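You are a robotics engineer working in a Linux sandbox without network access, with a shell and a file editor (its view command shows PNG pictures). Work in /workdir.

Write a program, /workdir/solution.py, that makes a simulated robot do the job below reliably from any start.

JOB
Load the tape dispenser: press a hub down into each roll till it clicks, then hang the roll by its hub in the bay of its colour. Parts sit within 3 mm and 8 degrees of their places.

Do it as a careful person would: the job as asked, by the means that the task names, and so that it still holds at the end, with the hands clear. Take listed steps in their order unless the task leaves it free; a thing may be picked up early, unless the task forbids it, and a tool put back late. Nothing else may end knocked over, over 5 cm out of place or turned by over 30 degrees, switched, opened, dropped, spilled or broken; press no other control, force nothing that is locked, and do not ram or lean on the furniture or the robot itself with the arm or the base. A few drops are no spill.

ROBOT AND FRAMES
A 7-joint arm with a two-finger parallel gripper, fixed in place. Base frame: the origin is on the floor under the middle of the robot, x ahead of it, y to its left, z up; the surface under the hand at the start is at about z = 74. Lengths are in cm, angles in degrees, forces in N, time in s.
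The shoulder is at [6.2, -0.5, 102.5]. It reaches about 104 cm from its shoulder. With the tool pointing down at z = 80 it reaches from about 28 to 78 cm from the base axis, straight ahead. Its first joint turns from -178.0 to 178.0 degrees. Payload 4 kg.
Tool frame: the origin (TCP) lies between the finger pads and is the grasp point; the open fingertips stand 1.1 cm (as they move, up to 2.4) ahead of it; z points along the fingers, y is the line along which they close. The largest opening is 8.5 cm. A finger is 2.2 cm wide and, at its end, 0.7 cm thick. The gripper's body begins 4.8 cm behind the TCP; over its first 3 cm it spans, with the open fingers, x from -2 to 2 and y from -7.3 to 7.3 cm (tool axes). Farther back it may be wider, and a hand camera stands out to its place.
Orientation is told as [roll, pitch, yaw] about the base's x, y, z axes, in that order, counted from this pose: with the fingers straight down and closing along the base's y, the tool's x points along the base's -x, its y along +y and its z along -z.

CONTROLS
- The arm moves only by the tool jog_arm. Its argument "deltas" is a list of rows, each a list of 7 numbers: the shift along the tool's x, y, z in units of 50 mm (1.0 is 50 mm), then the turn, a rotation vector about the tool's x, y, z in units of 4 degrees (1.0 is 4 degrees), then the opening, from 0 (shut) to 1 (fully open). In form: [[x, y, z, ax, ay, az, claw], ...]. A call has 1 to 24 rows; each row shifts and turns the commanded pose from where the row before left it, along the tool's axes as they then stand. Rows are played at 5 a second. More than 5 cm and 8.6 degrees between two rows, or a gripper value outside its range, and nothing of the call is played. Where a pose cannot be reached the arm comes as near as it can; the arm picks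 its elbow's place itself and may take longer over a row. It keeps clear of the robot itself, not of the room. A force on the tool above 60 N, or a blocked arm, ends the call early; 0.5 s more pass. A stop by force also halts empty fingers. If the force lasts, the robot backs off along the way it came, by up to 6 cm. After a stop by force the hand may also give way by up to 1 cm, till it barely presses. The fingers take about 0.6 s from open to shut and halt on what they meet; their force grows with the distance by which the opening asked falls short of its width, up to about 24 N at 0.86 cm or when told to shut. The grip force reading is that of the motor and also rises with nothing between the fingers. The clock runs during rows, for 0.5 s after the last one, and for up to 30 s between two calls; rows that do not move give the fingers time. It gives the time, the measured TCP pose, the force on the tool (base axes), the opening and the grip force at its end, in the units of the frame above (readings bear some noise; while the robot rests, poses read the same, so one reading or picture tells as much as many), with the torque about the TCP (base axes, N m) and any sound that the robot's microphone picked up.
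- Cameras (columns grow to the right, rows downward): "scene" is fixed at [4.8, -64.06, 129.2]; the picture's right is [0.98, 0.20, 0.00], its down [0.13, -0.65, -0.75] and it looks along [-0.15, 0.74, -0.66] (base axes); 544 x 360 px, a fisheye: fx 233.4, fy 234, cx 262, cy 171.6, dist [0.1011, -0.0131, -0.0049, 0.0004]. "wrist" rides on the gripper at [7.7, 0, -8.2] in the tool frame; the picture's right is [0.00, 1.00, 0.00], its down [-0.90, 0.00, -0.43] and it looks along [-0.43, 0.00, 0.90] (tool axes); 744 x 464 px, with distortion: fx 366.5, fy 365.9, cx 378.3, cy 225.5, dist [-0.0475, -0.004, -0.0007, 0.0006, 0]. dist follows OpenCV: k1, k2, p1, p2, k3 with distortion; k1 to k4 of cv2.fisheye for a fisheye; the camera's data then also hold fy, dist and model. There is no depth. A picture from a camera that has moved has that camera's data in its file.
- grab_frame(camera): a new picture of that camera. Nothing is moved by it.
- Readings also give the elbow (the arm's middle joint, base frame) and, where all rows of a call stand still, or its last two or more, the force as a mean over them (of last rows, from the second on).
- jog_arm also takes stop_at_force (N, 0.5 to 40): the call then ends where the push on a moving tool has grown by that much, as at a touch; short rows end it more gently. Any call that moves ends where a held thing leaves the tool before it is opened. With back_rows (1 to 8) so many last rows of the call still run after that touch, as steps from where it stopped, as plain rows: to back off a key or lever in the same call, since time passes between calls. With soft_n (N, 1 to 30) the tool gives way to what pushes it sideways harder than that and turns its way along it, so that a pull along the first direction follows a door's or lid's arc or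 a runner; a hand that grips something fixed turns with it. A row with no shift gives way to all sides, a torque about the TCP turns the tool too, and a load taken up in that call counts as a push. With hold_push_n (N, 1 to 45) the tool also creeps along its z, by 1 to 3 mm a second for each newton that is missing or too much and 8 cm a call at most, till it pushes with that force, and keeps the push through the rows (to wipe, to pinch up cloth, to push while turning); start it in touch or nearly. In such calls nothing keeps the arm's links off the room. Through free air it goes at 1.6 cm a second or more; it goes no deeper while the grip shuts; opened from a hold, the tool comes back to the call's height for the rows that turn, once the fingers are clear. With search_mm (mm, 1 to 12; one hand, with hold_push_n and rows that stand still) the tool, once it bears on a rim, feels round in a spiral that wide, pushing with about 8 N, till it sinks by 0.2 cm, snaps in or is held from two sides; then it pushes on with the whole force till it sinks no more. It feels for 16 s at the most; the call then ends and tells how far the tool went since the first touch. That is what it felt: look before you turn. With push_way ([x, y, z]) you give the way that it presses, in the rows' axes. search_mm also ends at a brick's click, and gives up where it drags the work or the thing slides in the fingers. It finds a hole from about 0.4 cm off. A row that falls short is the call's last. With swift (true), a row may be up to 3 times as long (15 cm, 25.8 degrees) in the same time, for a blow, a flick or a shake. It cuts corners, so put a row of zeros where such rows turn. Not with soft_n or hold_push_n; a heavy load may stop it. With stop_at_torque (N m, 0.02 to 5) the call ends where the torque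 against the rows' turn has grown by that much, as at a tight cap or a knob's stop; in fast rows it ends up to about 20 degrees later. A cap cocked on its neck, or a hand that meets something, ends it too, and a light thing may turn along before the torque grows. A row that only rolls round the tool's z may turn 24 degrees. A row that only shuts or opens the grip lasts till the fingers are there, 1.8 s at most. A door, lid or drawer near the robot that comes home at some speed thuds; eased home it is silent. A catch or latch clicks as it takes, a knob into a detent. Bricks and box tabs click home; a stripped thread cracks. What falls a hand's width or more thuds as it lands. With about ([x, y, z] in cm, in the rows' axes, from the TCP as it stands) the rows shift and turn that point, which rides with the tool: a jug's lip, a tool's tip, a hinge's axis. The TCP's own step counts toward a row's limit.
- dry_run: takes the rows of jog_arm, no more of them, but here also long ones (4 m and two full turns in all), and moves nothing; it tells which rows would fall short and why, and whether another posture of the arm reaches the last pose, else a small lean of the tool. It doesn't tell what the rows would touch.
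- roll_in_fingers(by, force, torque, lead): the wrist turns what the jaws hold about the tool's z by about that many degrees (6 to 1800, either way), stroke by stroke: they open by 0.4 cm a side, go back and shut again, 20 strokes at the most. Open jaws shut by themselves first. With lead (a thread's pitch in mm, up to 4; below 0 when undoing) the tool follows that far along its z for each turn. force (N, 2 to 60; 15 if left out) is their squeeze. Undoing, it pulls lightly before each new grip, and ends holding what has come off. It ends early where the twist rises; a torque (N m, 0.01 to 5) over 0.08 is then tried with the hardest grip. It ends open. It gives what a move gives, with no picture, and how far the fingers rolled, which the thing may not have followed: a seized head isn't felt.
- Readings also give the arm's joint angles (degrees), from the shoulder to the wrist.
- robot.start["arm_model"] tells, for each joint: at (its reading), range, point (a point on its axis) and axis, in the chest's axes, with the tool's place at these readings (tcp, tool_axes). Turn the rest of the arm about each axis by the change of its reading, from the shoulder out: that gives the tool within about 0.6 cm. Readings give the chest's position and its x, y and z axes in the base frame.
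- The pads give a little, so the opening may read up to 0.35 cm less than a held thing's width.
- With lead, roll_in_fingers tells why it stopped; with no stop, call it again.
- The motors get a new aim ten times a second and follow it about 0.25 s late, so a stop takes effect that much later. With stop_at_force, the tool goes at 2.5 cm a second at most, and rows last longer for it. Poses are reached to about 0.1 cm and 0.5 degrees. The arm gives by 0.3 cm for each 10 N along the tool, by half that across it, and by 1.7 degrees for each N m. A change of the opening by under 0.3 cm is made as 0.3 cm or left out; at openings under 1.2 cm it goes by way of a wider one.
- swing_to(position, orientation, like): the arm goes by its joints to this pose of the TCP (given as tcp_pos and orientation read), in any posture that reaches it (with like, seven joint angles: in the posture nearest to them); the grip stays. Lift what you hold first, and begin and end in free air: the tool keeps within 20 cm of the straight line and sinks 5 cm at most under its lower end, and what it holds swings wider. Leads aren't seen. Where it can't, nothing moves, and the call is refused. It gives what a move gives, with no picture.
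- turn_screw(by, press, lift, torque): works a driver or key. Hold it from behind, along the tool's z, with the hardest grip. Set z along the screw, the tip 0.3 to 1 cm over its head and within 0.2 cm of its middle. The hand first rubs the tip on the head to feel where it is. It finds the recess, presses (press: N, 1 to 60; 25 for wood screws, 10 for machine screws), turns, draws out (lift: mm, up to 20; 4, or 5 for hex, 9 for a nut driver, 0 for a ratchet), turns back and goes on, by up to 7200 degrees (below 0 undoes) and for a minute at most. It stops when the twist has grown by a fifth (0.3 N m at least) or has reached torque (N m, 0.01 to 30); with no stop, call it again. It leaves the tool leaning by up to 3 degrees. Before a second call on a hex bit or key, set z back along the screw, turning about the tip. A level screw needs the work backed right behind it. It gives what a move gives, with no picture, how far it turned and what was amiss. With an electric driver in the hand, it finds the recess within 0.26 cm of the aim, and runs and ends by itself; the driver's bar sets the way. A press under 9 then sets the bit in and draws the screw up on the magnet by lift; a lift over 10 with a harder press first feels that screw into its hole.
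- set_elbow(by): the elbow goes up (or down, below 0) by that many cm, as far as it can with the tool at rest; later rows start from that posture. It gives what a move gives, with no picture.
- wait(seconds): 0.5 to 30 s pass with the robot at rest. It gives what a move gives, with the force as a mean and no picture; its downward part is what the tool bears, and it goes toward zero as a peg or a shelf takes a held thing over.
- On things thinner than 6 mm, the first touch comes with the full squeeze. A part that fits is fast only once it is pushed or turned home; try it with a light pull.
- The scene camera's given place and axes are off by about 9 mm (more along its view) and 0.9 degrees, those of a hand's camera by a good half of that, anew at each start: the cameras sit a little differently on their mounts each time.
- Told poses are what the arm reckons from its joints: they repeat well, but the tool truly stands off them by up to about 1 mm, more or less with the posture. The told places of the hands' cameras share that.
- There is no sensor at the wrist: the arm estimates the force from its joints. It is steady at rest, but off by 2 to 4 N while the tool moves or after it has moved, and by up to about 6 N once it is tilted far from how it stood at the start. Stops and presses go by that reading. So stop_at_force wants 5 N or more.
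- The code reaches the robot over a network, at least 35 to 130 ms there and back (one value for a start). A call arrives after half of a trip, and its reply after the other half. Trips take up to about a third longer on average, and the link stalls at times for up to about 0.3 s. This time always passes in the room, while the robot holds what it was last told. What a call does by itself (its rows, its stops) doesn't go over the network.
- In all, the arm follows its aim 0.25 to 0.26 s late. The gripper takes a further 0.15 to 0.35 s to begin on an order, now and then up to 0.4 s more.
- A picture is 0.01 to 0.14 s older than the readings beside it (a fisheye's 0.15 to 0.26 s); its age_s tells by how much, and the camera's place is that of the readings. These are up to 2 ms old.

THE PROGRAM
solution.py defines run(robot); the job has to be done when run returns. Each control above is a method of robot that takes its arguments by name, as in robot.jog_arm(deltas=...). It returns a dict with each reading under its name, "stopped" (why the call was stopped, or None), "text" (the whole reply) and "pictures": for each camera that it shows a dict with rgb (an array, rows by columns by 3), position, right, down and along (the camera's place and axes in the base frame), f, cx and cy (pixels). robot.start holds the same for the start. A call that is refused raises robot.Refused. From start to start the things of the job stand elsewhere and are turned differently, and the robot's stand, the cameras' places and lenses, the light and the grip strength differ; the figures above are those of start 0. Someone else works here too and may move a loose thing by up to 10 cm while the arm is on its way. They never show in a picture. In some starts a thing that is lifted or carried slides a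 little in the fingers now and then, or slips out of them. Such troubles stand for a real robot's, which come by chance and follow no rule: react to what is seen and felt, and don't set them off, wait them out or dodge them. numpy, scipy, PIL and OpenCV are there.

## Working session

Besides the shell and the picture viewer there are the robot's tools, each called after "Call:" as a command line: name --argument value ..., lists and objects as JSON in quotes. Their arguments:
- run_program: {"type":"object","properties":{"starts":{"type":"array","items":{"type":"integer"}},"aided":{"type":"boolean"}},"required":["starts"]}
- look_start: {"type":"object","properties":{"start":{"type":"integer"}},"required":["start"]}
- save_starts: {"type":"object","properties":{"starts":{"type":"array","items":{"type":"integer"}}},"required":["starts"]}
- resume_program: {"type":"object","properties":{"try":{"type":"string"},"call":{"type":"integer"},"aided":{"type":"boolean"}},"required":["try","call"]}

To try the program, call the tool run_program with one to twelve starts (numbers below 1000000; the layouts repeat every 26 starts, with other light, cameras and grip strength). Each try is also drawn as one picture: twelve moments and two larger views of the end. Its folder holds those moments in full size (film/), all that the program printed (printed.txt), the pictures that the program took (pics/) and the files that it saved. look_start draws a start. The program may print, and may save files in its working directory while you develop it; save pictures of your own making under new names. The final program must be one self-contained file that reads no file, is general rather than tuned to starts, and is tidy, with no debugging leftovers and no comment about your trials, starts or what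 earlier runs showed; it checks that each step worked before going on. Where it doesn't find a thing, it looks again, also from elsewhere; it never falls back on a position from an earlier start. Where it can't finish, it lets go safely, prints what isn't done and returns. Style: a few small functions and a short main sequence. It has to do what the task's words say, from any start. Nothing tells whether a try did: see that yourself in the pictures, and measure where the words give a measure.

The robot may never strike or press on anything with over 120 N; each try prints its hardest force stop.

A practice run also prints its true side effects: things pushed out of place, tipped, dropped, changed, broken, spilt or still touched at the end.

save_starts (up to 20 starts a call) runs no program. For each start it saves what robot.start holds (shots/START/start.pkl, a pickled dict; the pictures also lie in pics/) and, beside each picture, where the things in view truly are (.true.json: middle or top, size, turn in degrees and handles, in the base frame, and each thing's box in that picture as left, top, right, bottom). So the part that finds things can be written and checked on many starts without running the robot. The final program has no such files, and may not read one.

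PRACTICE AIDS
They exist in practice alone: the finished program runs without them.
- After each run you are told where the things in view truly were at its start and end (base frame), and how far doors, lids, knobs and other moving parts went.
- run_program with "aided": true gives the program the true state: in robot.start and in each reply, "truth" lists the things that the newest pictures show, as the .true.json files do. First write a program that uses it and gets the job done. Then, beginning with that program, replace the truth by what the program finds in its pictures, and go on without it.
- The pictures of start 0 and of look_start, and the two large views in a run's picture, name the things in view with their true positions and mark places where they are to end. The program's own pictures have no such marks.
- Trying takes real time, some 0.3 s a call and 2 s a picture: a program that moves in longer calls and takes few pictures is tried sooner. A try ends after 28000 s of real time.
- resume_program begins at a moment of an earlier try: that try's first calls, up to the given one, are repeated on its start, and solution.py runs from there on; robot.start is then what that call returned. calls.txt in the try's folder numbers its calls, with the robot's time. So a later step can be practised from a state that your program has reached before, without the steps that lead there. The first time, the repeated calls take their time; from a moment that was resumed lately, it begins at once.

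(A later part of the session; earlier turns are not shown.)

View /tmp/m.png

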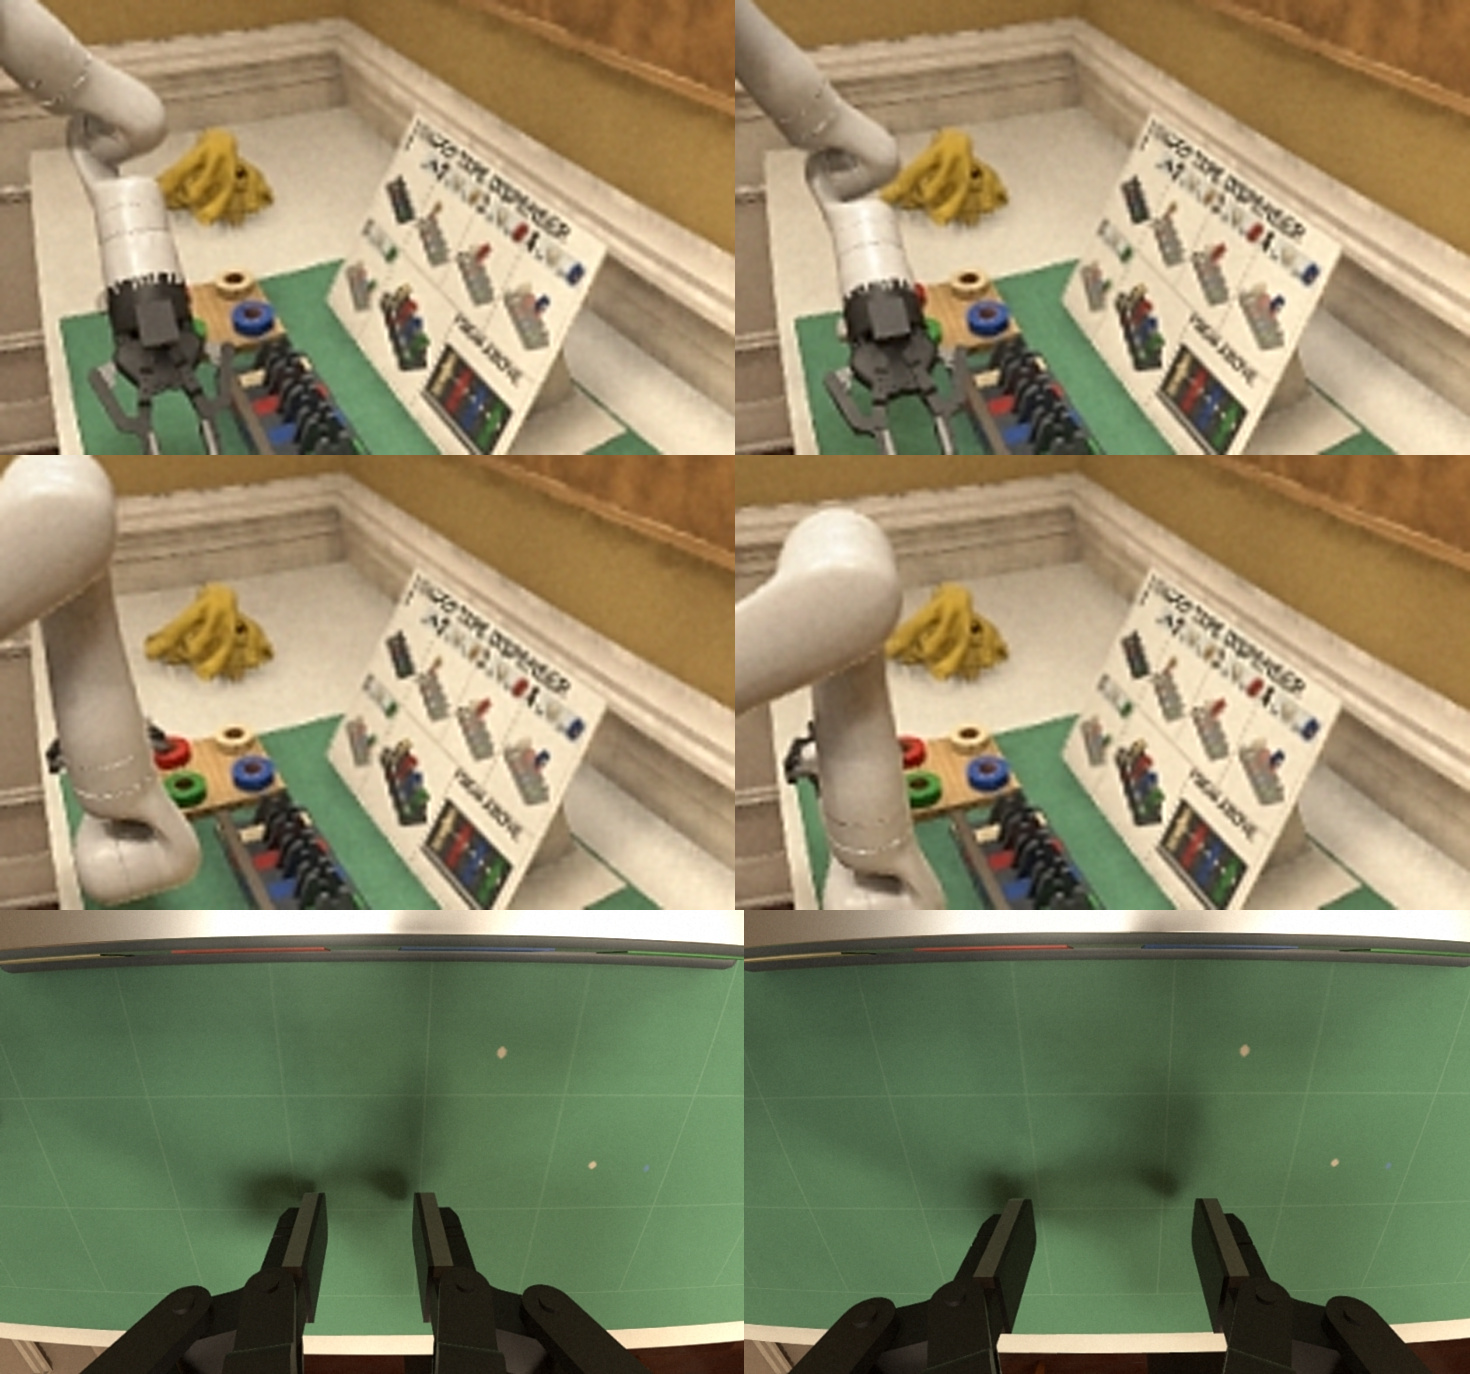

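View /tmp/m2.png

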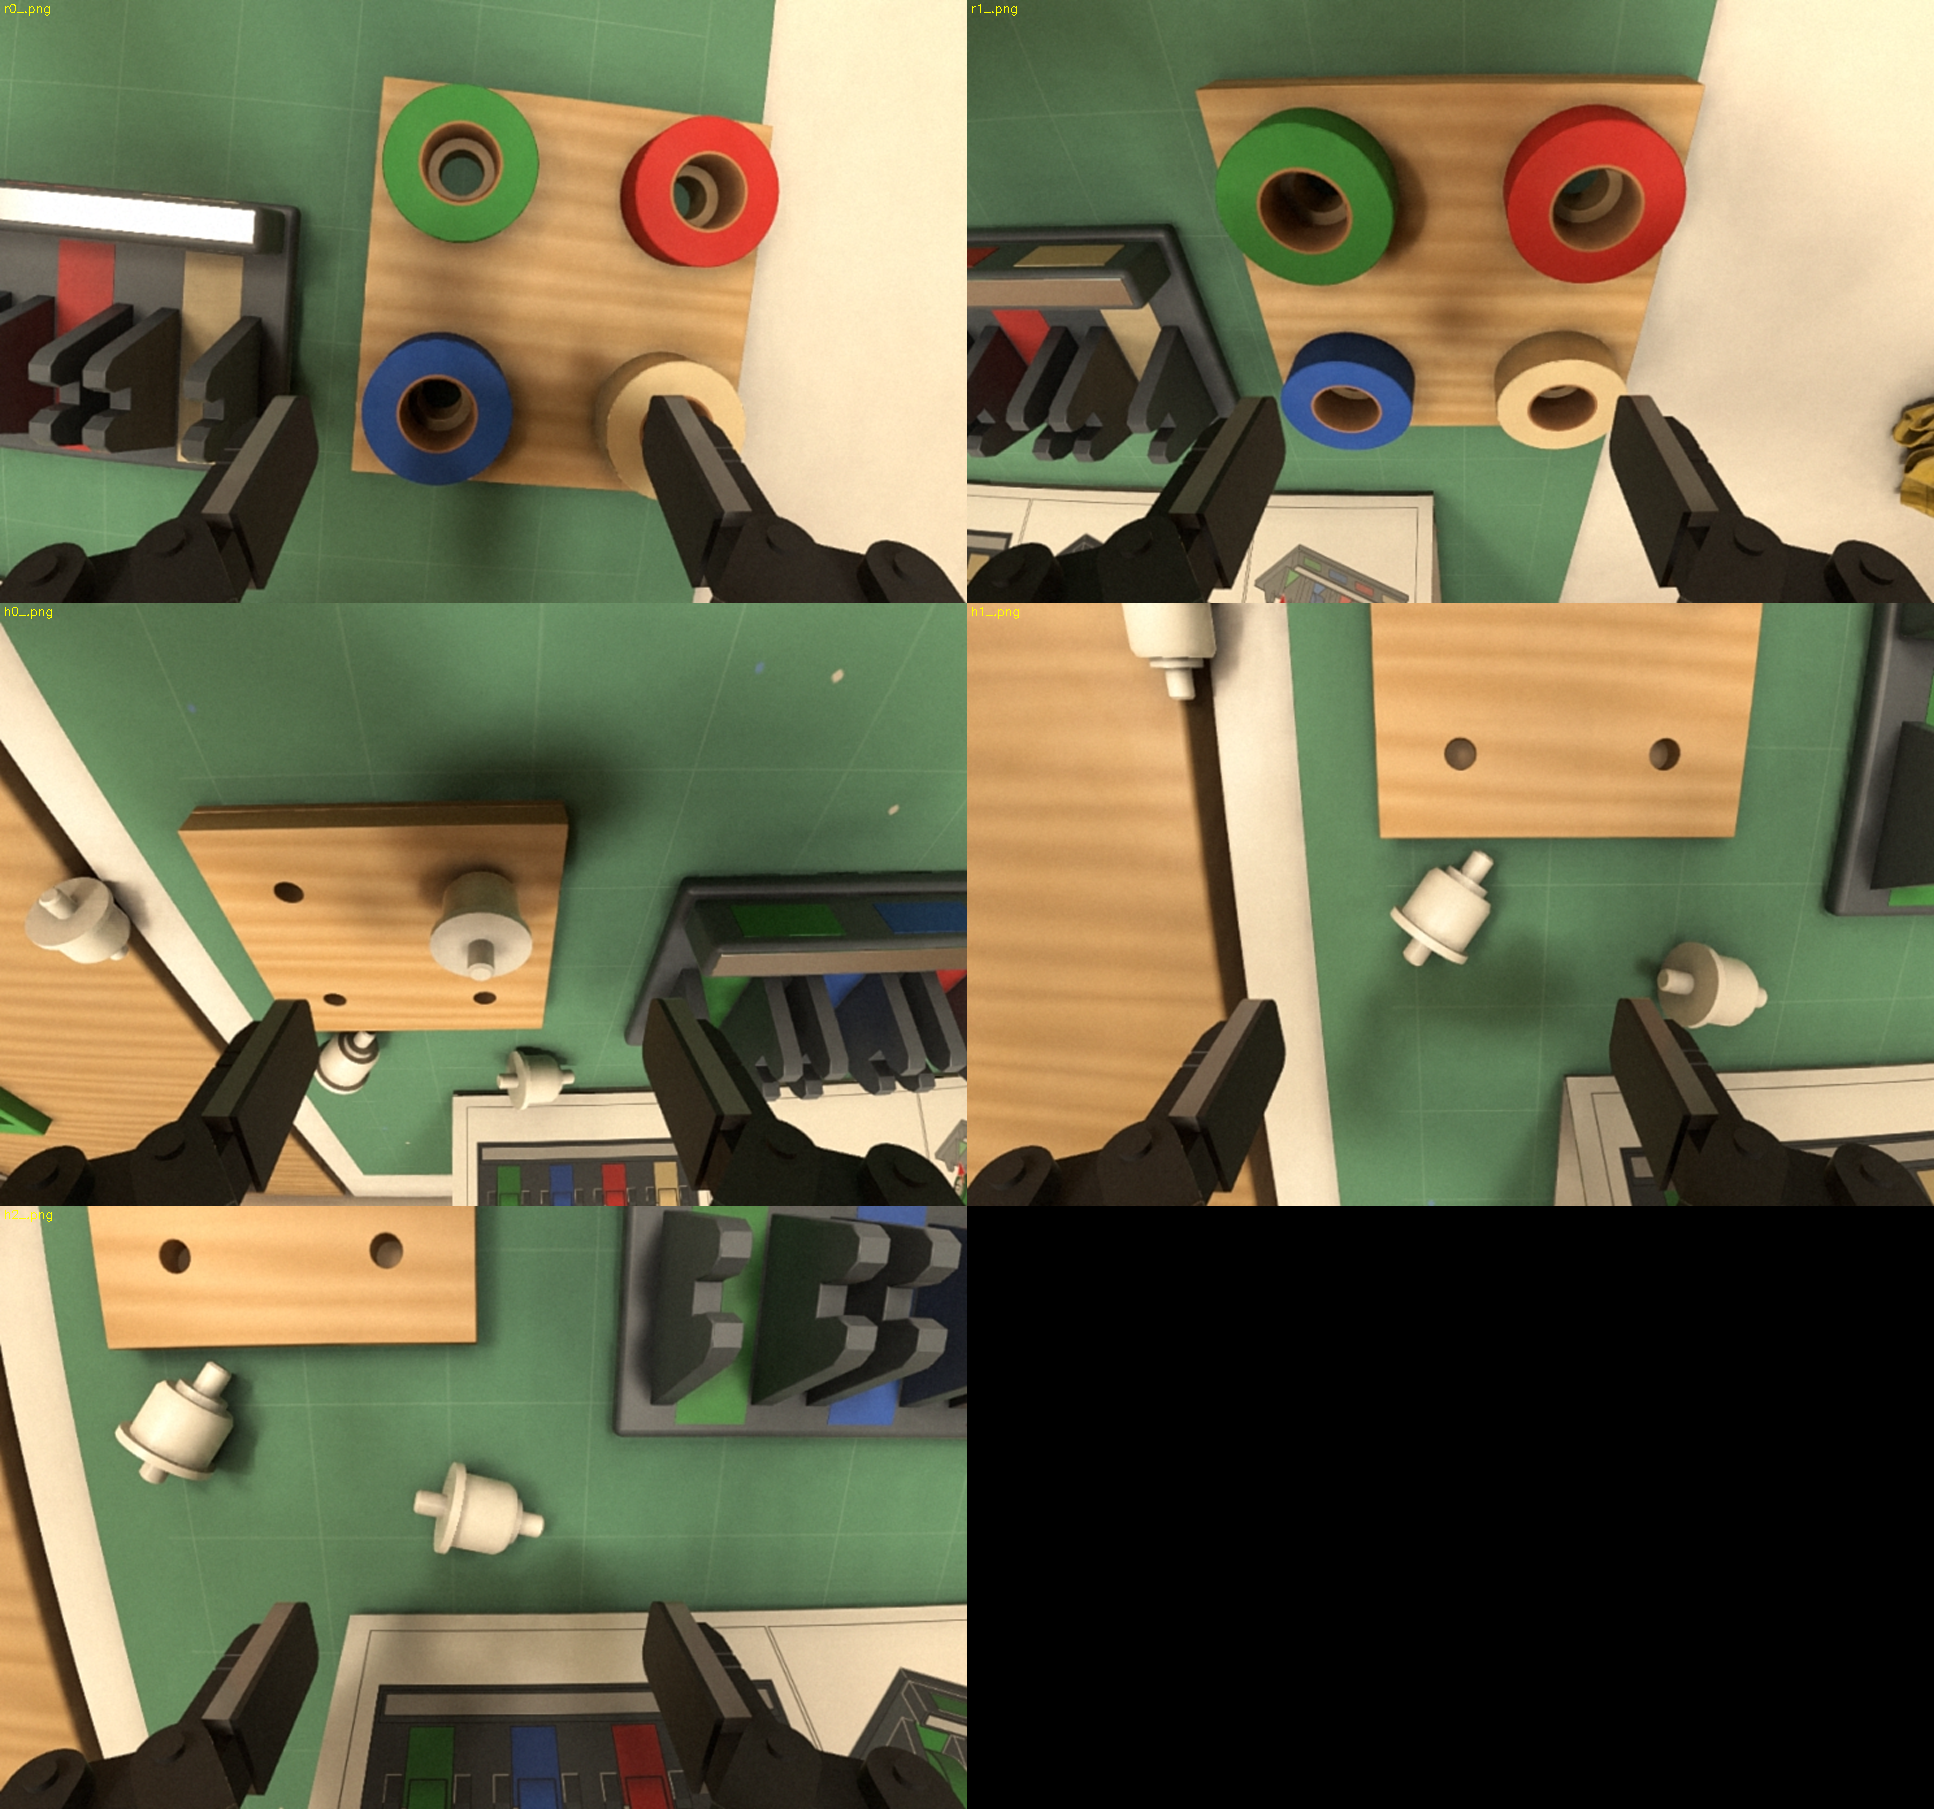

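```bash
cd /workdir/runs/006_start11; grep -n '^swing' printed.txt | head -6 | cut -c1-260; ls *.pkl; rm /tmp/m.png /tmp/m2.png; python3 -c "
import pickle,glob
for f in sorted(glob.glob('d*.pkl')): print(f,[(t['centre'],t['yaw']) for t in pickle.load(open(f,'rb'))['truth'] if t['name']=='tape dispenser'])"
```

```text
7:swing [ 50  10 100] [   0.   25. -180.] [ 18.   8.   0. 113.  13.  36. -26.] -> 12.1 [50.03, 10.02, 100.02] [0.0, 25.1, -179.9] [0.5, 0.6, -0.5] [19.7, 7.5, 2.3, 113.4, 11.9, 35.6, -25.6] None
8:swing [56.89 13.2  88.31] [   0.   25. -180.] [ 19.  27.   0. 111.  25.  19. -41.] -> 13.8 [56.95, 13.21, 88.29] [0.1, 24.9, -180.0] [-1.6, 1.9, -0.7] [19.7, 27.3, 0.9, 111.1, 23.1, 19.5, -39.4] None
9:swing [56.82 19.   80.31] [   0.   25. -180.] [ 13.  41. -20. 110.  74.  24. -94.] -> 17.5 [56.8, 19.02, 80.32] [0.0, 25.1, 179.9] [-0.5, 1.6, 1.0] [14.7, 40.2, -17.4, 110.3, 72.9, 22.9, -92.9] None
10:swing [54.4  19.   79.42] [   0.   60. -180.] [ 41.  57.   0. 135. -38. -69.  -8.] -> 19.8 [51.85, 23.43, 78.2] [-6.1, 19.0, -177.8] [-1.9, 1.6, 1.2] [17.3, 40.6, -16.3, 112.9, 60.6, 15.0, -82.2] the force on the tool passed its limit at 60 N (the readings 
13:swing [61.   -1.62 79.68] [ -0.  65. -90.] [-28.  73.   0.  62. -53.  90. 141.] -> 28.3 [53.38, -0.69, 76.98] [-23.8, 10.9, -123.4] [0.2, 3.7, 8.3] [-13.9, 54.2, -2.5, 81.2, -17.7, 64.8, 81.4] the force on the tool passed its limit at 61 N (the readings are
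14:swing [60.2   9.89 88.31] [  0.  25. -90.] [ -4.  42.   0.  82. -29.  61. 109.] -> 30.6 [60.24, 9.93, 88.36] [-0.2, 25.1, -89.8] [-0.6, 1.8, 1.1] [-4.7, 42.2, -2.2, 81.2, -27.2, 61.2, 107.5] None
d0.pkl
d1.pkl
d2.pkl
d5.pkl
d6.pkl
d7.pkl
d8.pkl
h0.pkl
h1.pkl
h2.pkl
r0.pkl
r1.pkl
r2.pkl
r3.pkl
r4.pkl
d0.pkl [([60.2, 13.2, 77.1], -90.0)]
d1.pkl [([60.2, 13.2, 77.1], -90.0)]
d2.pkl [([60.2, 13.2, 77.1], -90.0)]
d5.pkl [([63.7, 11.5, 77.1], -85.0)]
d6.pkl [([64.8, 12.7, 77.1], -80.0)]
d7.pkl [([64.8, 12.7, 77.1], -80.0)]
d8.pkl [([64.8, 12.7, 77.1], -80.0)]
```

```bash
cd /workdir; cat > dev/meas.py <<'E'
import numpy as np, cv2, pickle
from scipy.spatial.transform import Rotation as Rot
from scipy.ndimage import map_coordinates
from scipy.optimize import least_squares
def load(f): return pickle.load(open(f,'rb'))
def campose(d,cal):
    R=np.array([d['right'],d['down'],d['along']]).T; U,_,V=np.linalg.svd(R); R=U@V
    return d['position']+R@cal[:3], R@Rot.from_rotvec(cal[3:],degrees=True).as_matrix()
def proj(d,X,cal):
    p,R=campose(d,cal); c=(np.asarray(X)-p)@R; x,y=c[...,0]/c[...,2],c[...,1]/c[...,2]
    k1,k2,p1,p2,k3=d['dist']; r=x*x+y*y; g=1+r*(k1+r*(k2+r*k3))
    return np.stack([d['f']*(x*g+2*p1*x*y+p2*(r+2*x*x))+d['cx'],d['fy']*(y*g+p1*(r+2*y*y)+2*p2*x*y)+d['cy']],-1)
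def plane(d,cal,o,u,v,su,sv,res):
    a,b=np.meshgrid(np.arange(su[0],su[1],res),np.arange(sv[0],sv[1],res))
    uv=proj(d,np.array(o)+a[...,None]*np.array(u)+b[...,None]*np.array(v),cal).astype(np.float32)
    return cv2.remap(d['rgb'][...,::-1].copy(),uv[...,0],uv[...,1],cv2.INTER_CUBIC)
def grid(im,su,sv,res,step=1):
    im=im.copy()
    for a in np.arange(np.ceil(su[0]),su[1],step):
        for b in np.arange(np.ceil(sv[0]),sv[1],step):
            cv2.drawMarker(im,(int(round((a-su[0])/res)),int(round((b-sv[0])/res))),(0,255,255) if a and b else (255,0,255),0,5,1)
    return im
def snap(d,uv,n,w):
    s=np.arange(-w,w+.01,.25); P=uv[:,None]+s[None,:,None]*n[:,None]
    im=cv2.GaussianBlur(d['rgb'].astype(np.float32),(0,0),.6)
    f=lambda P:cv2.remap(im,P[...,0].astype(np.float32),P[...,1].astype(np.float32),cv2.INTER_CUBIC)
    g=np.linalg.norm(f(P+.5*n[:,None])-f(P-.5*n[:,None]),axis=2); k=g.argmax(1)
    return uv+s[k][:,None]*n, (g.max(1)>6)&(k>0)&(k<len(s)-1)
E
cat > dev/m1.py <<'E'
from meas import *
D=[load(f'../runs/006_start11/r{i}.pkl') for i in range(5)]
C=[t['centre'] for t in D[0]['truth'] if 'tape roll' in t['name']]; print(C)
a=np.linspace(0,2*np.pi,60,endpoint=False); U=np.stack([np.cos(a),np.sin(a),0*a],1)
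x=np.r_[np.zeros(6),np.array(C)[:,:2].ravel(),78.1,2.8,1.3]
def pts(x,j,k): return np.r_[x[6+2*j:8+2*j],x[14]]+x[15+k]*U
for w in (14,8,4,2,1.5,1.5):
    obs=[]
    for d in D:
        for j in range(4):
            for k in range(2):
                uv=proj(d,pts(x,j,k),x[:6]); t=np.roll(uv,-1,0)-np.roll(uv,1,0); n=np.stack([t[:,1],-t[:,0]],1); n/=np.linalg.norm(n,axis=1,keepdims=True)
                q,ok=snap(d,uv,n,w); ok&=(uv[:,1]<295)&(uv[:,1]>3)|(abs(uv[:,0]-378)<110)&(uv[:,1]<440); obs.append((d,j,k,q,n,ok))
    f=lambda x:np.concatenate([((proj(d,pts(x,j,k),x[:6])-q)*n).sum(1)[ok] for d,j,k,q,n,ok in obs])
    r=least_squares(f,x,loss='cauchy',f_scale=w/4); x=r.x; print(w,len(r.fun),np.median(abs(r.fun)).round(2),x.round(3))
np.save('cal11.npy',x[:6]); cal=x[:6]
out=[]
c=np.r_[x[12:14],0]
for z in (x[14],76.2,74.6):
    out.append(np.vstack([grid(plane(D[i],cal,c+[0,0,z],[1,0,0],[0,1,0],(-3.2,3.2),(-3.2,3.2),.015),(-3.2,3.2),(-3.2,3.2),.015) for i in (0,1)]))
cv2.imwrite('/tmp/m.png',np.hstack(out))
E
cd dev; python3 m1.py
```

```text
[[61.4, 40.3, 77.1], [52.2, 40.2, 77.1], [61.4, 31.1, 77.1], [52.1, 31.3, 77.1]]
14 2249 1.11 [ 0.101 -0.084  4.795  0.733  0.707  0.889 60.339 39.166 53.284 39.172
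 60.262 32.145 53.147 32.389 77.837  2.132  1.009]
8 2279 0.48 [ 0.21  -0.225  3.174  0.392  0.423  0.126 60.616 39.53  52.914 39.474
 60.66  31.866 52.874 32.058 77.93   2.344  1.174]
4 2260 0.38 [ 1.9600e-01 -2.1900e-01  3.5630e+00  3.9100e-01  4.5200e-01  5.5000e-02
  6.0523e+01  3.9446e+01  5.2987e+01  3.9392e+01  6.0584e+01  3.1945e+01
  5.2960e+01  3.2132e+01  7.7917e+01  2.2860e+00  1.1480e+00]
2 2197 0.28 [ 0.171 -0.212  4.166  0.385  0.506 -0.127 60.378 39.325 53.099 39.255
 60.465 32.068 53.093 32.232 77.891  2.207  1.1  ]
1.5 2071 0.23 [ 0.167 -0.206  4.525  0.387  0.506 -0.161 60.297 39.248 53.172 39.179
 60.39  32.138 53.168 32.296 77.875  2.162  1.073]
1.5 2100 0.24 [ 0.167 -0.201  4.769  0.389  0.502 -0.12  60.25  39.194 53.225 39.132
 60.336 32.185 53.216 32.345 77.863  2.132  1.059]
```

```bash
cd /workdir/dev; sed -i 's/+x\[15+k\]\*U/+(x[16] if k else 2.8)*U/; s/78.1,2.8,1.3/78.1,2.8,1.4/; s/^from meas import \*/from meas import *\nnp.set_printoptions(suppress=True,linewidth=200)/' m1.py; python3 m1.py
```

```text
[[61.4, 40.3, 77.1], [52.2, 40.2, 77.1], [61.4, 31.1, 77.1], [52.1, 31.3, 77.1]]
14 2238 1.14 [ 0.131 -0.135 -0.555  0.711  0.728  0.85  61.463 40.27  52.198 40.276 61.362 31.053 52.024 31.372 78.078  2.8    1.33 ]
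8 2282 0.49 [ 0.251 -0.271 -0.451  0.415  0.428  0.194 61.376 40.28  52.179 40.222 61.417 31.128 52.119 31.369 78.093 -0.582  1.403]
4 2261 0.4 [ 0.234 -0.278 -0.549  0.396  0.475  0.06  61.376 40.301 52.144 40.235 61.449 31.112 52.11  31.343 78.105 -1.522  1.407]
2 2209 0.29 [ 0.202 -0.285 -0.588  0.381  0.55  -0.145 61.355 40.316 52.119 40.224 61.469 31.109 52.114 31.314 78.111 -1.522  1.397]
1.5 2058 0.23 [ 0.202 -0.285 -0.588  0.382  0.551 -0.181 61.347 40.315 52.119 40.221 61.47  31.103 52.115 31.306 78.109 -1.522  1.391]
1.5 2087 0.25 [   0.21    -0.274   -0.584    0.406    0.531   -0.109   61.355   40.307   52.125   40.226   61.464   31.1     52.109   31.313   78.108 -157.313    1.391]
```

View /tmp/m.png

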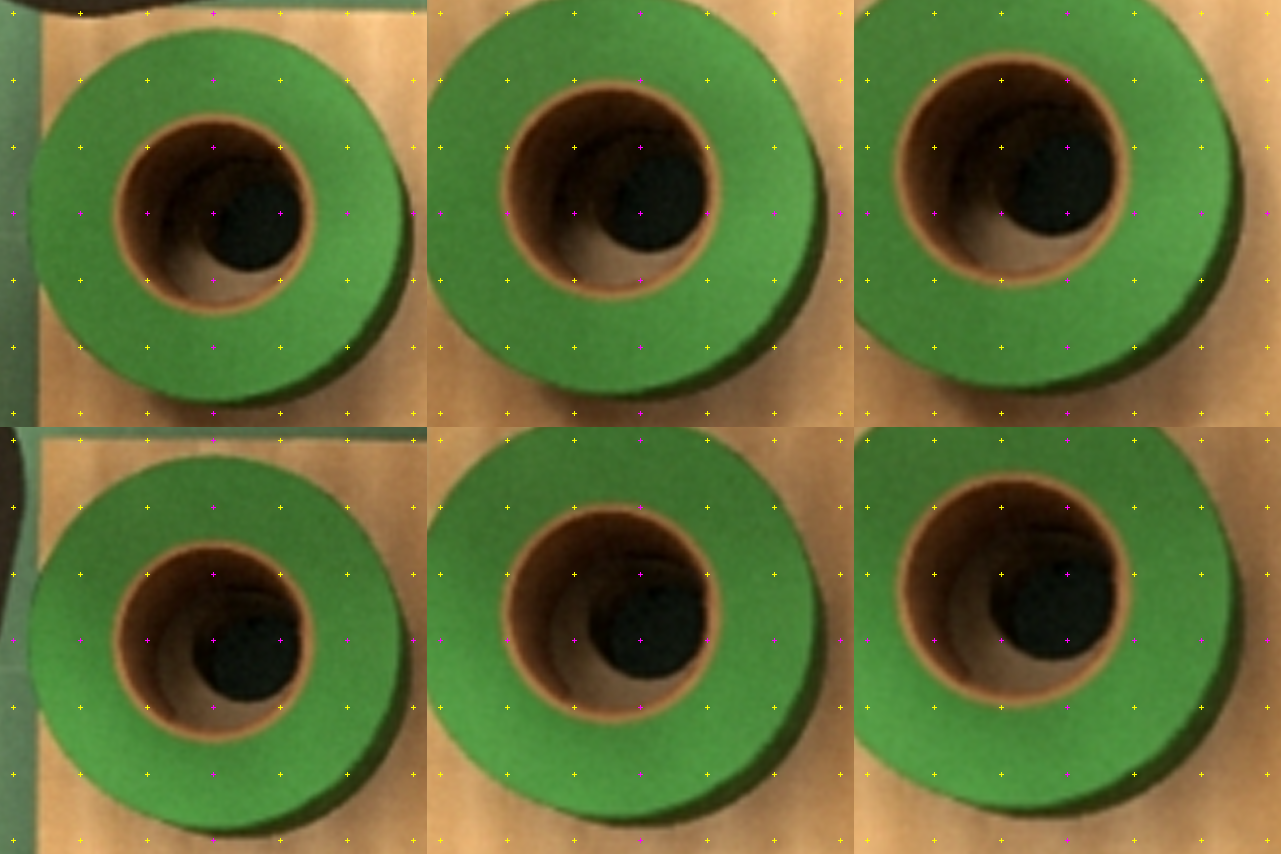

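```bash
cd /workdir/dev; cat > m2.py <<'E'
from meas import *
cal=np.load('cal11.npy')
d0,d1=[load(f'../runs/006_start11/d{i}.pkl') for i in (0,1)]
o=np.array([60.2,13.2,0])
su,sv=(-1,12),(-6.5,6.5); res=.02
out=[grid(plane(d,cal,o+[0,0,z],[0,1,0],[1,0,0],su,sv,res),su,sv,res) for d,z in ((d0,75.4),(d1,75.4),(d0,79.7),(d1,79.7))]
out=[(255*(o/255.)**.6).astype(np.uint8) for o in out]
cv2.imwrite('/tmp/m.png',np.vstack([np.hstack(out[:2]),np.hstack(out[2:])]))
E
python3 m2.py
```

```text
(no output)
```

View /tmp/m.png

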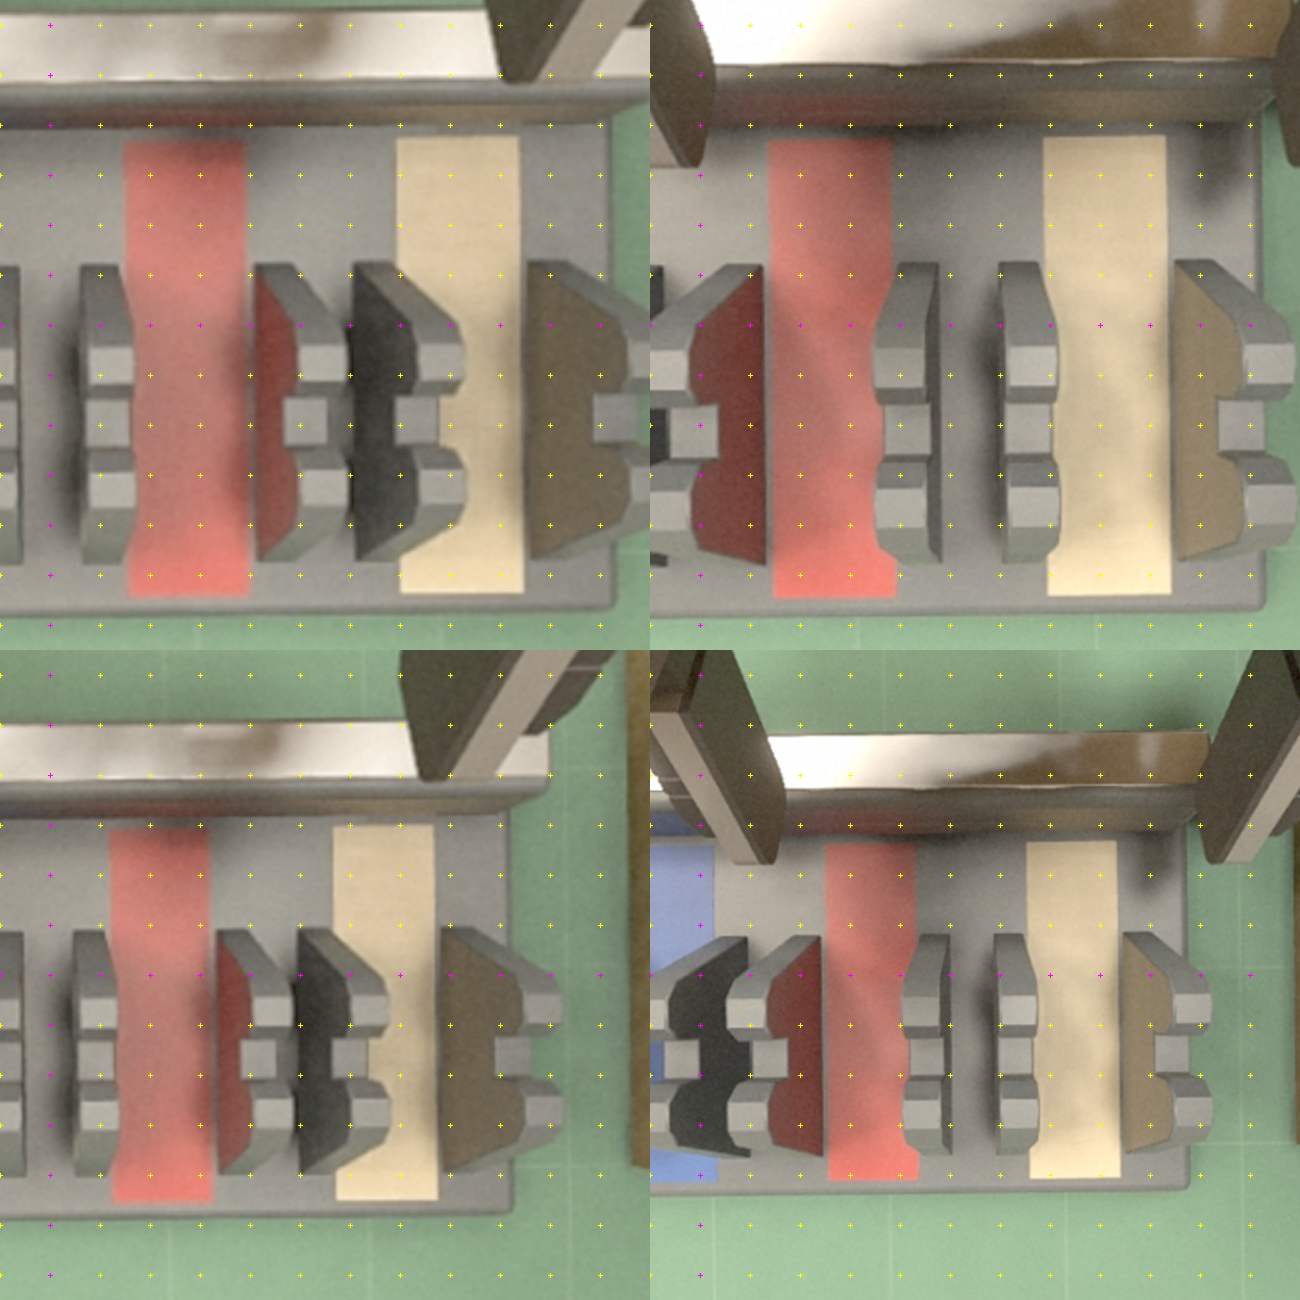

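```bash
cd /workdir/dev; cat > m3.py <<'E'
from meas import *
cal=np.load('cal11.npy')
o=np.array([60.2,13.2,0]); out=[]
su,sv=(-6.5,6.5),(-1,6); res=.02
for f,y in (('004_start11/h2',-6.7),('004_start11/r0',6.7),('006_start11/d1',-1.3),('004_start11/h2',-11)):
    d=load(f'../runs/{f}.pkl')
    if y==-6.7: y=-6.7+.8
    if y==6.7: y=6.7
    if y==-11: y=-10.3
    if y==-5.9: y=-6.7
    im=grid(plane(d,cal,o+[0,y,80],[1,0,0],[0,0,-1],su,sv,res),su,sv,res); out.append((255*(im/255.)**.5).astype(np.uint8))
top=np.vstack([np.hstack(out[:2]),np.hstack(out[2:])])
d=load('../runs/004_start11/h2.pkl'); e=campose(d,cal)[0]; hs=[]
for c,az in (([68.8,-2.7,75.93],-100),([65.6,-12.5,75.93],-35)):
    a=np.array([np.cos(np.radians(az))*.988,np.sin(np.radians(az))*.988,.156]); v=np.cross(a,e-c); v/=np.linalg.norm(v)
    hs.append(grid(plane(d,cal,c,a,v,(-3.25,3.25),(-2,2),.01),(-3.25,3.25),(-2,2),.01,.5))
cv2.imwrite('/tmp/m.png',np.vstack([top,np.hstack(hs)]))
E
python3 m3.py
```

```text
(no output)
```

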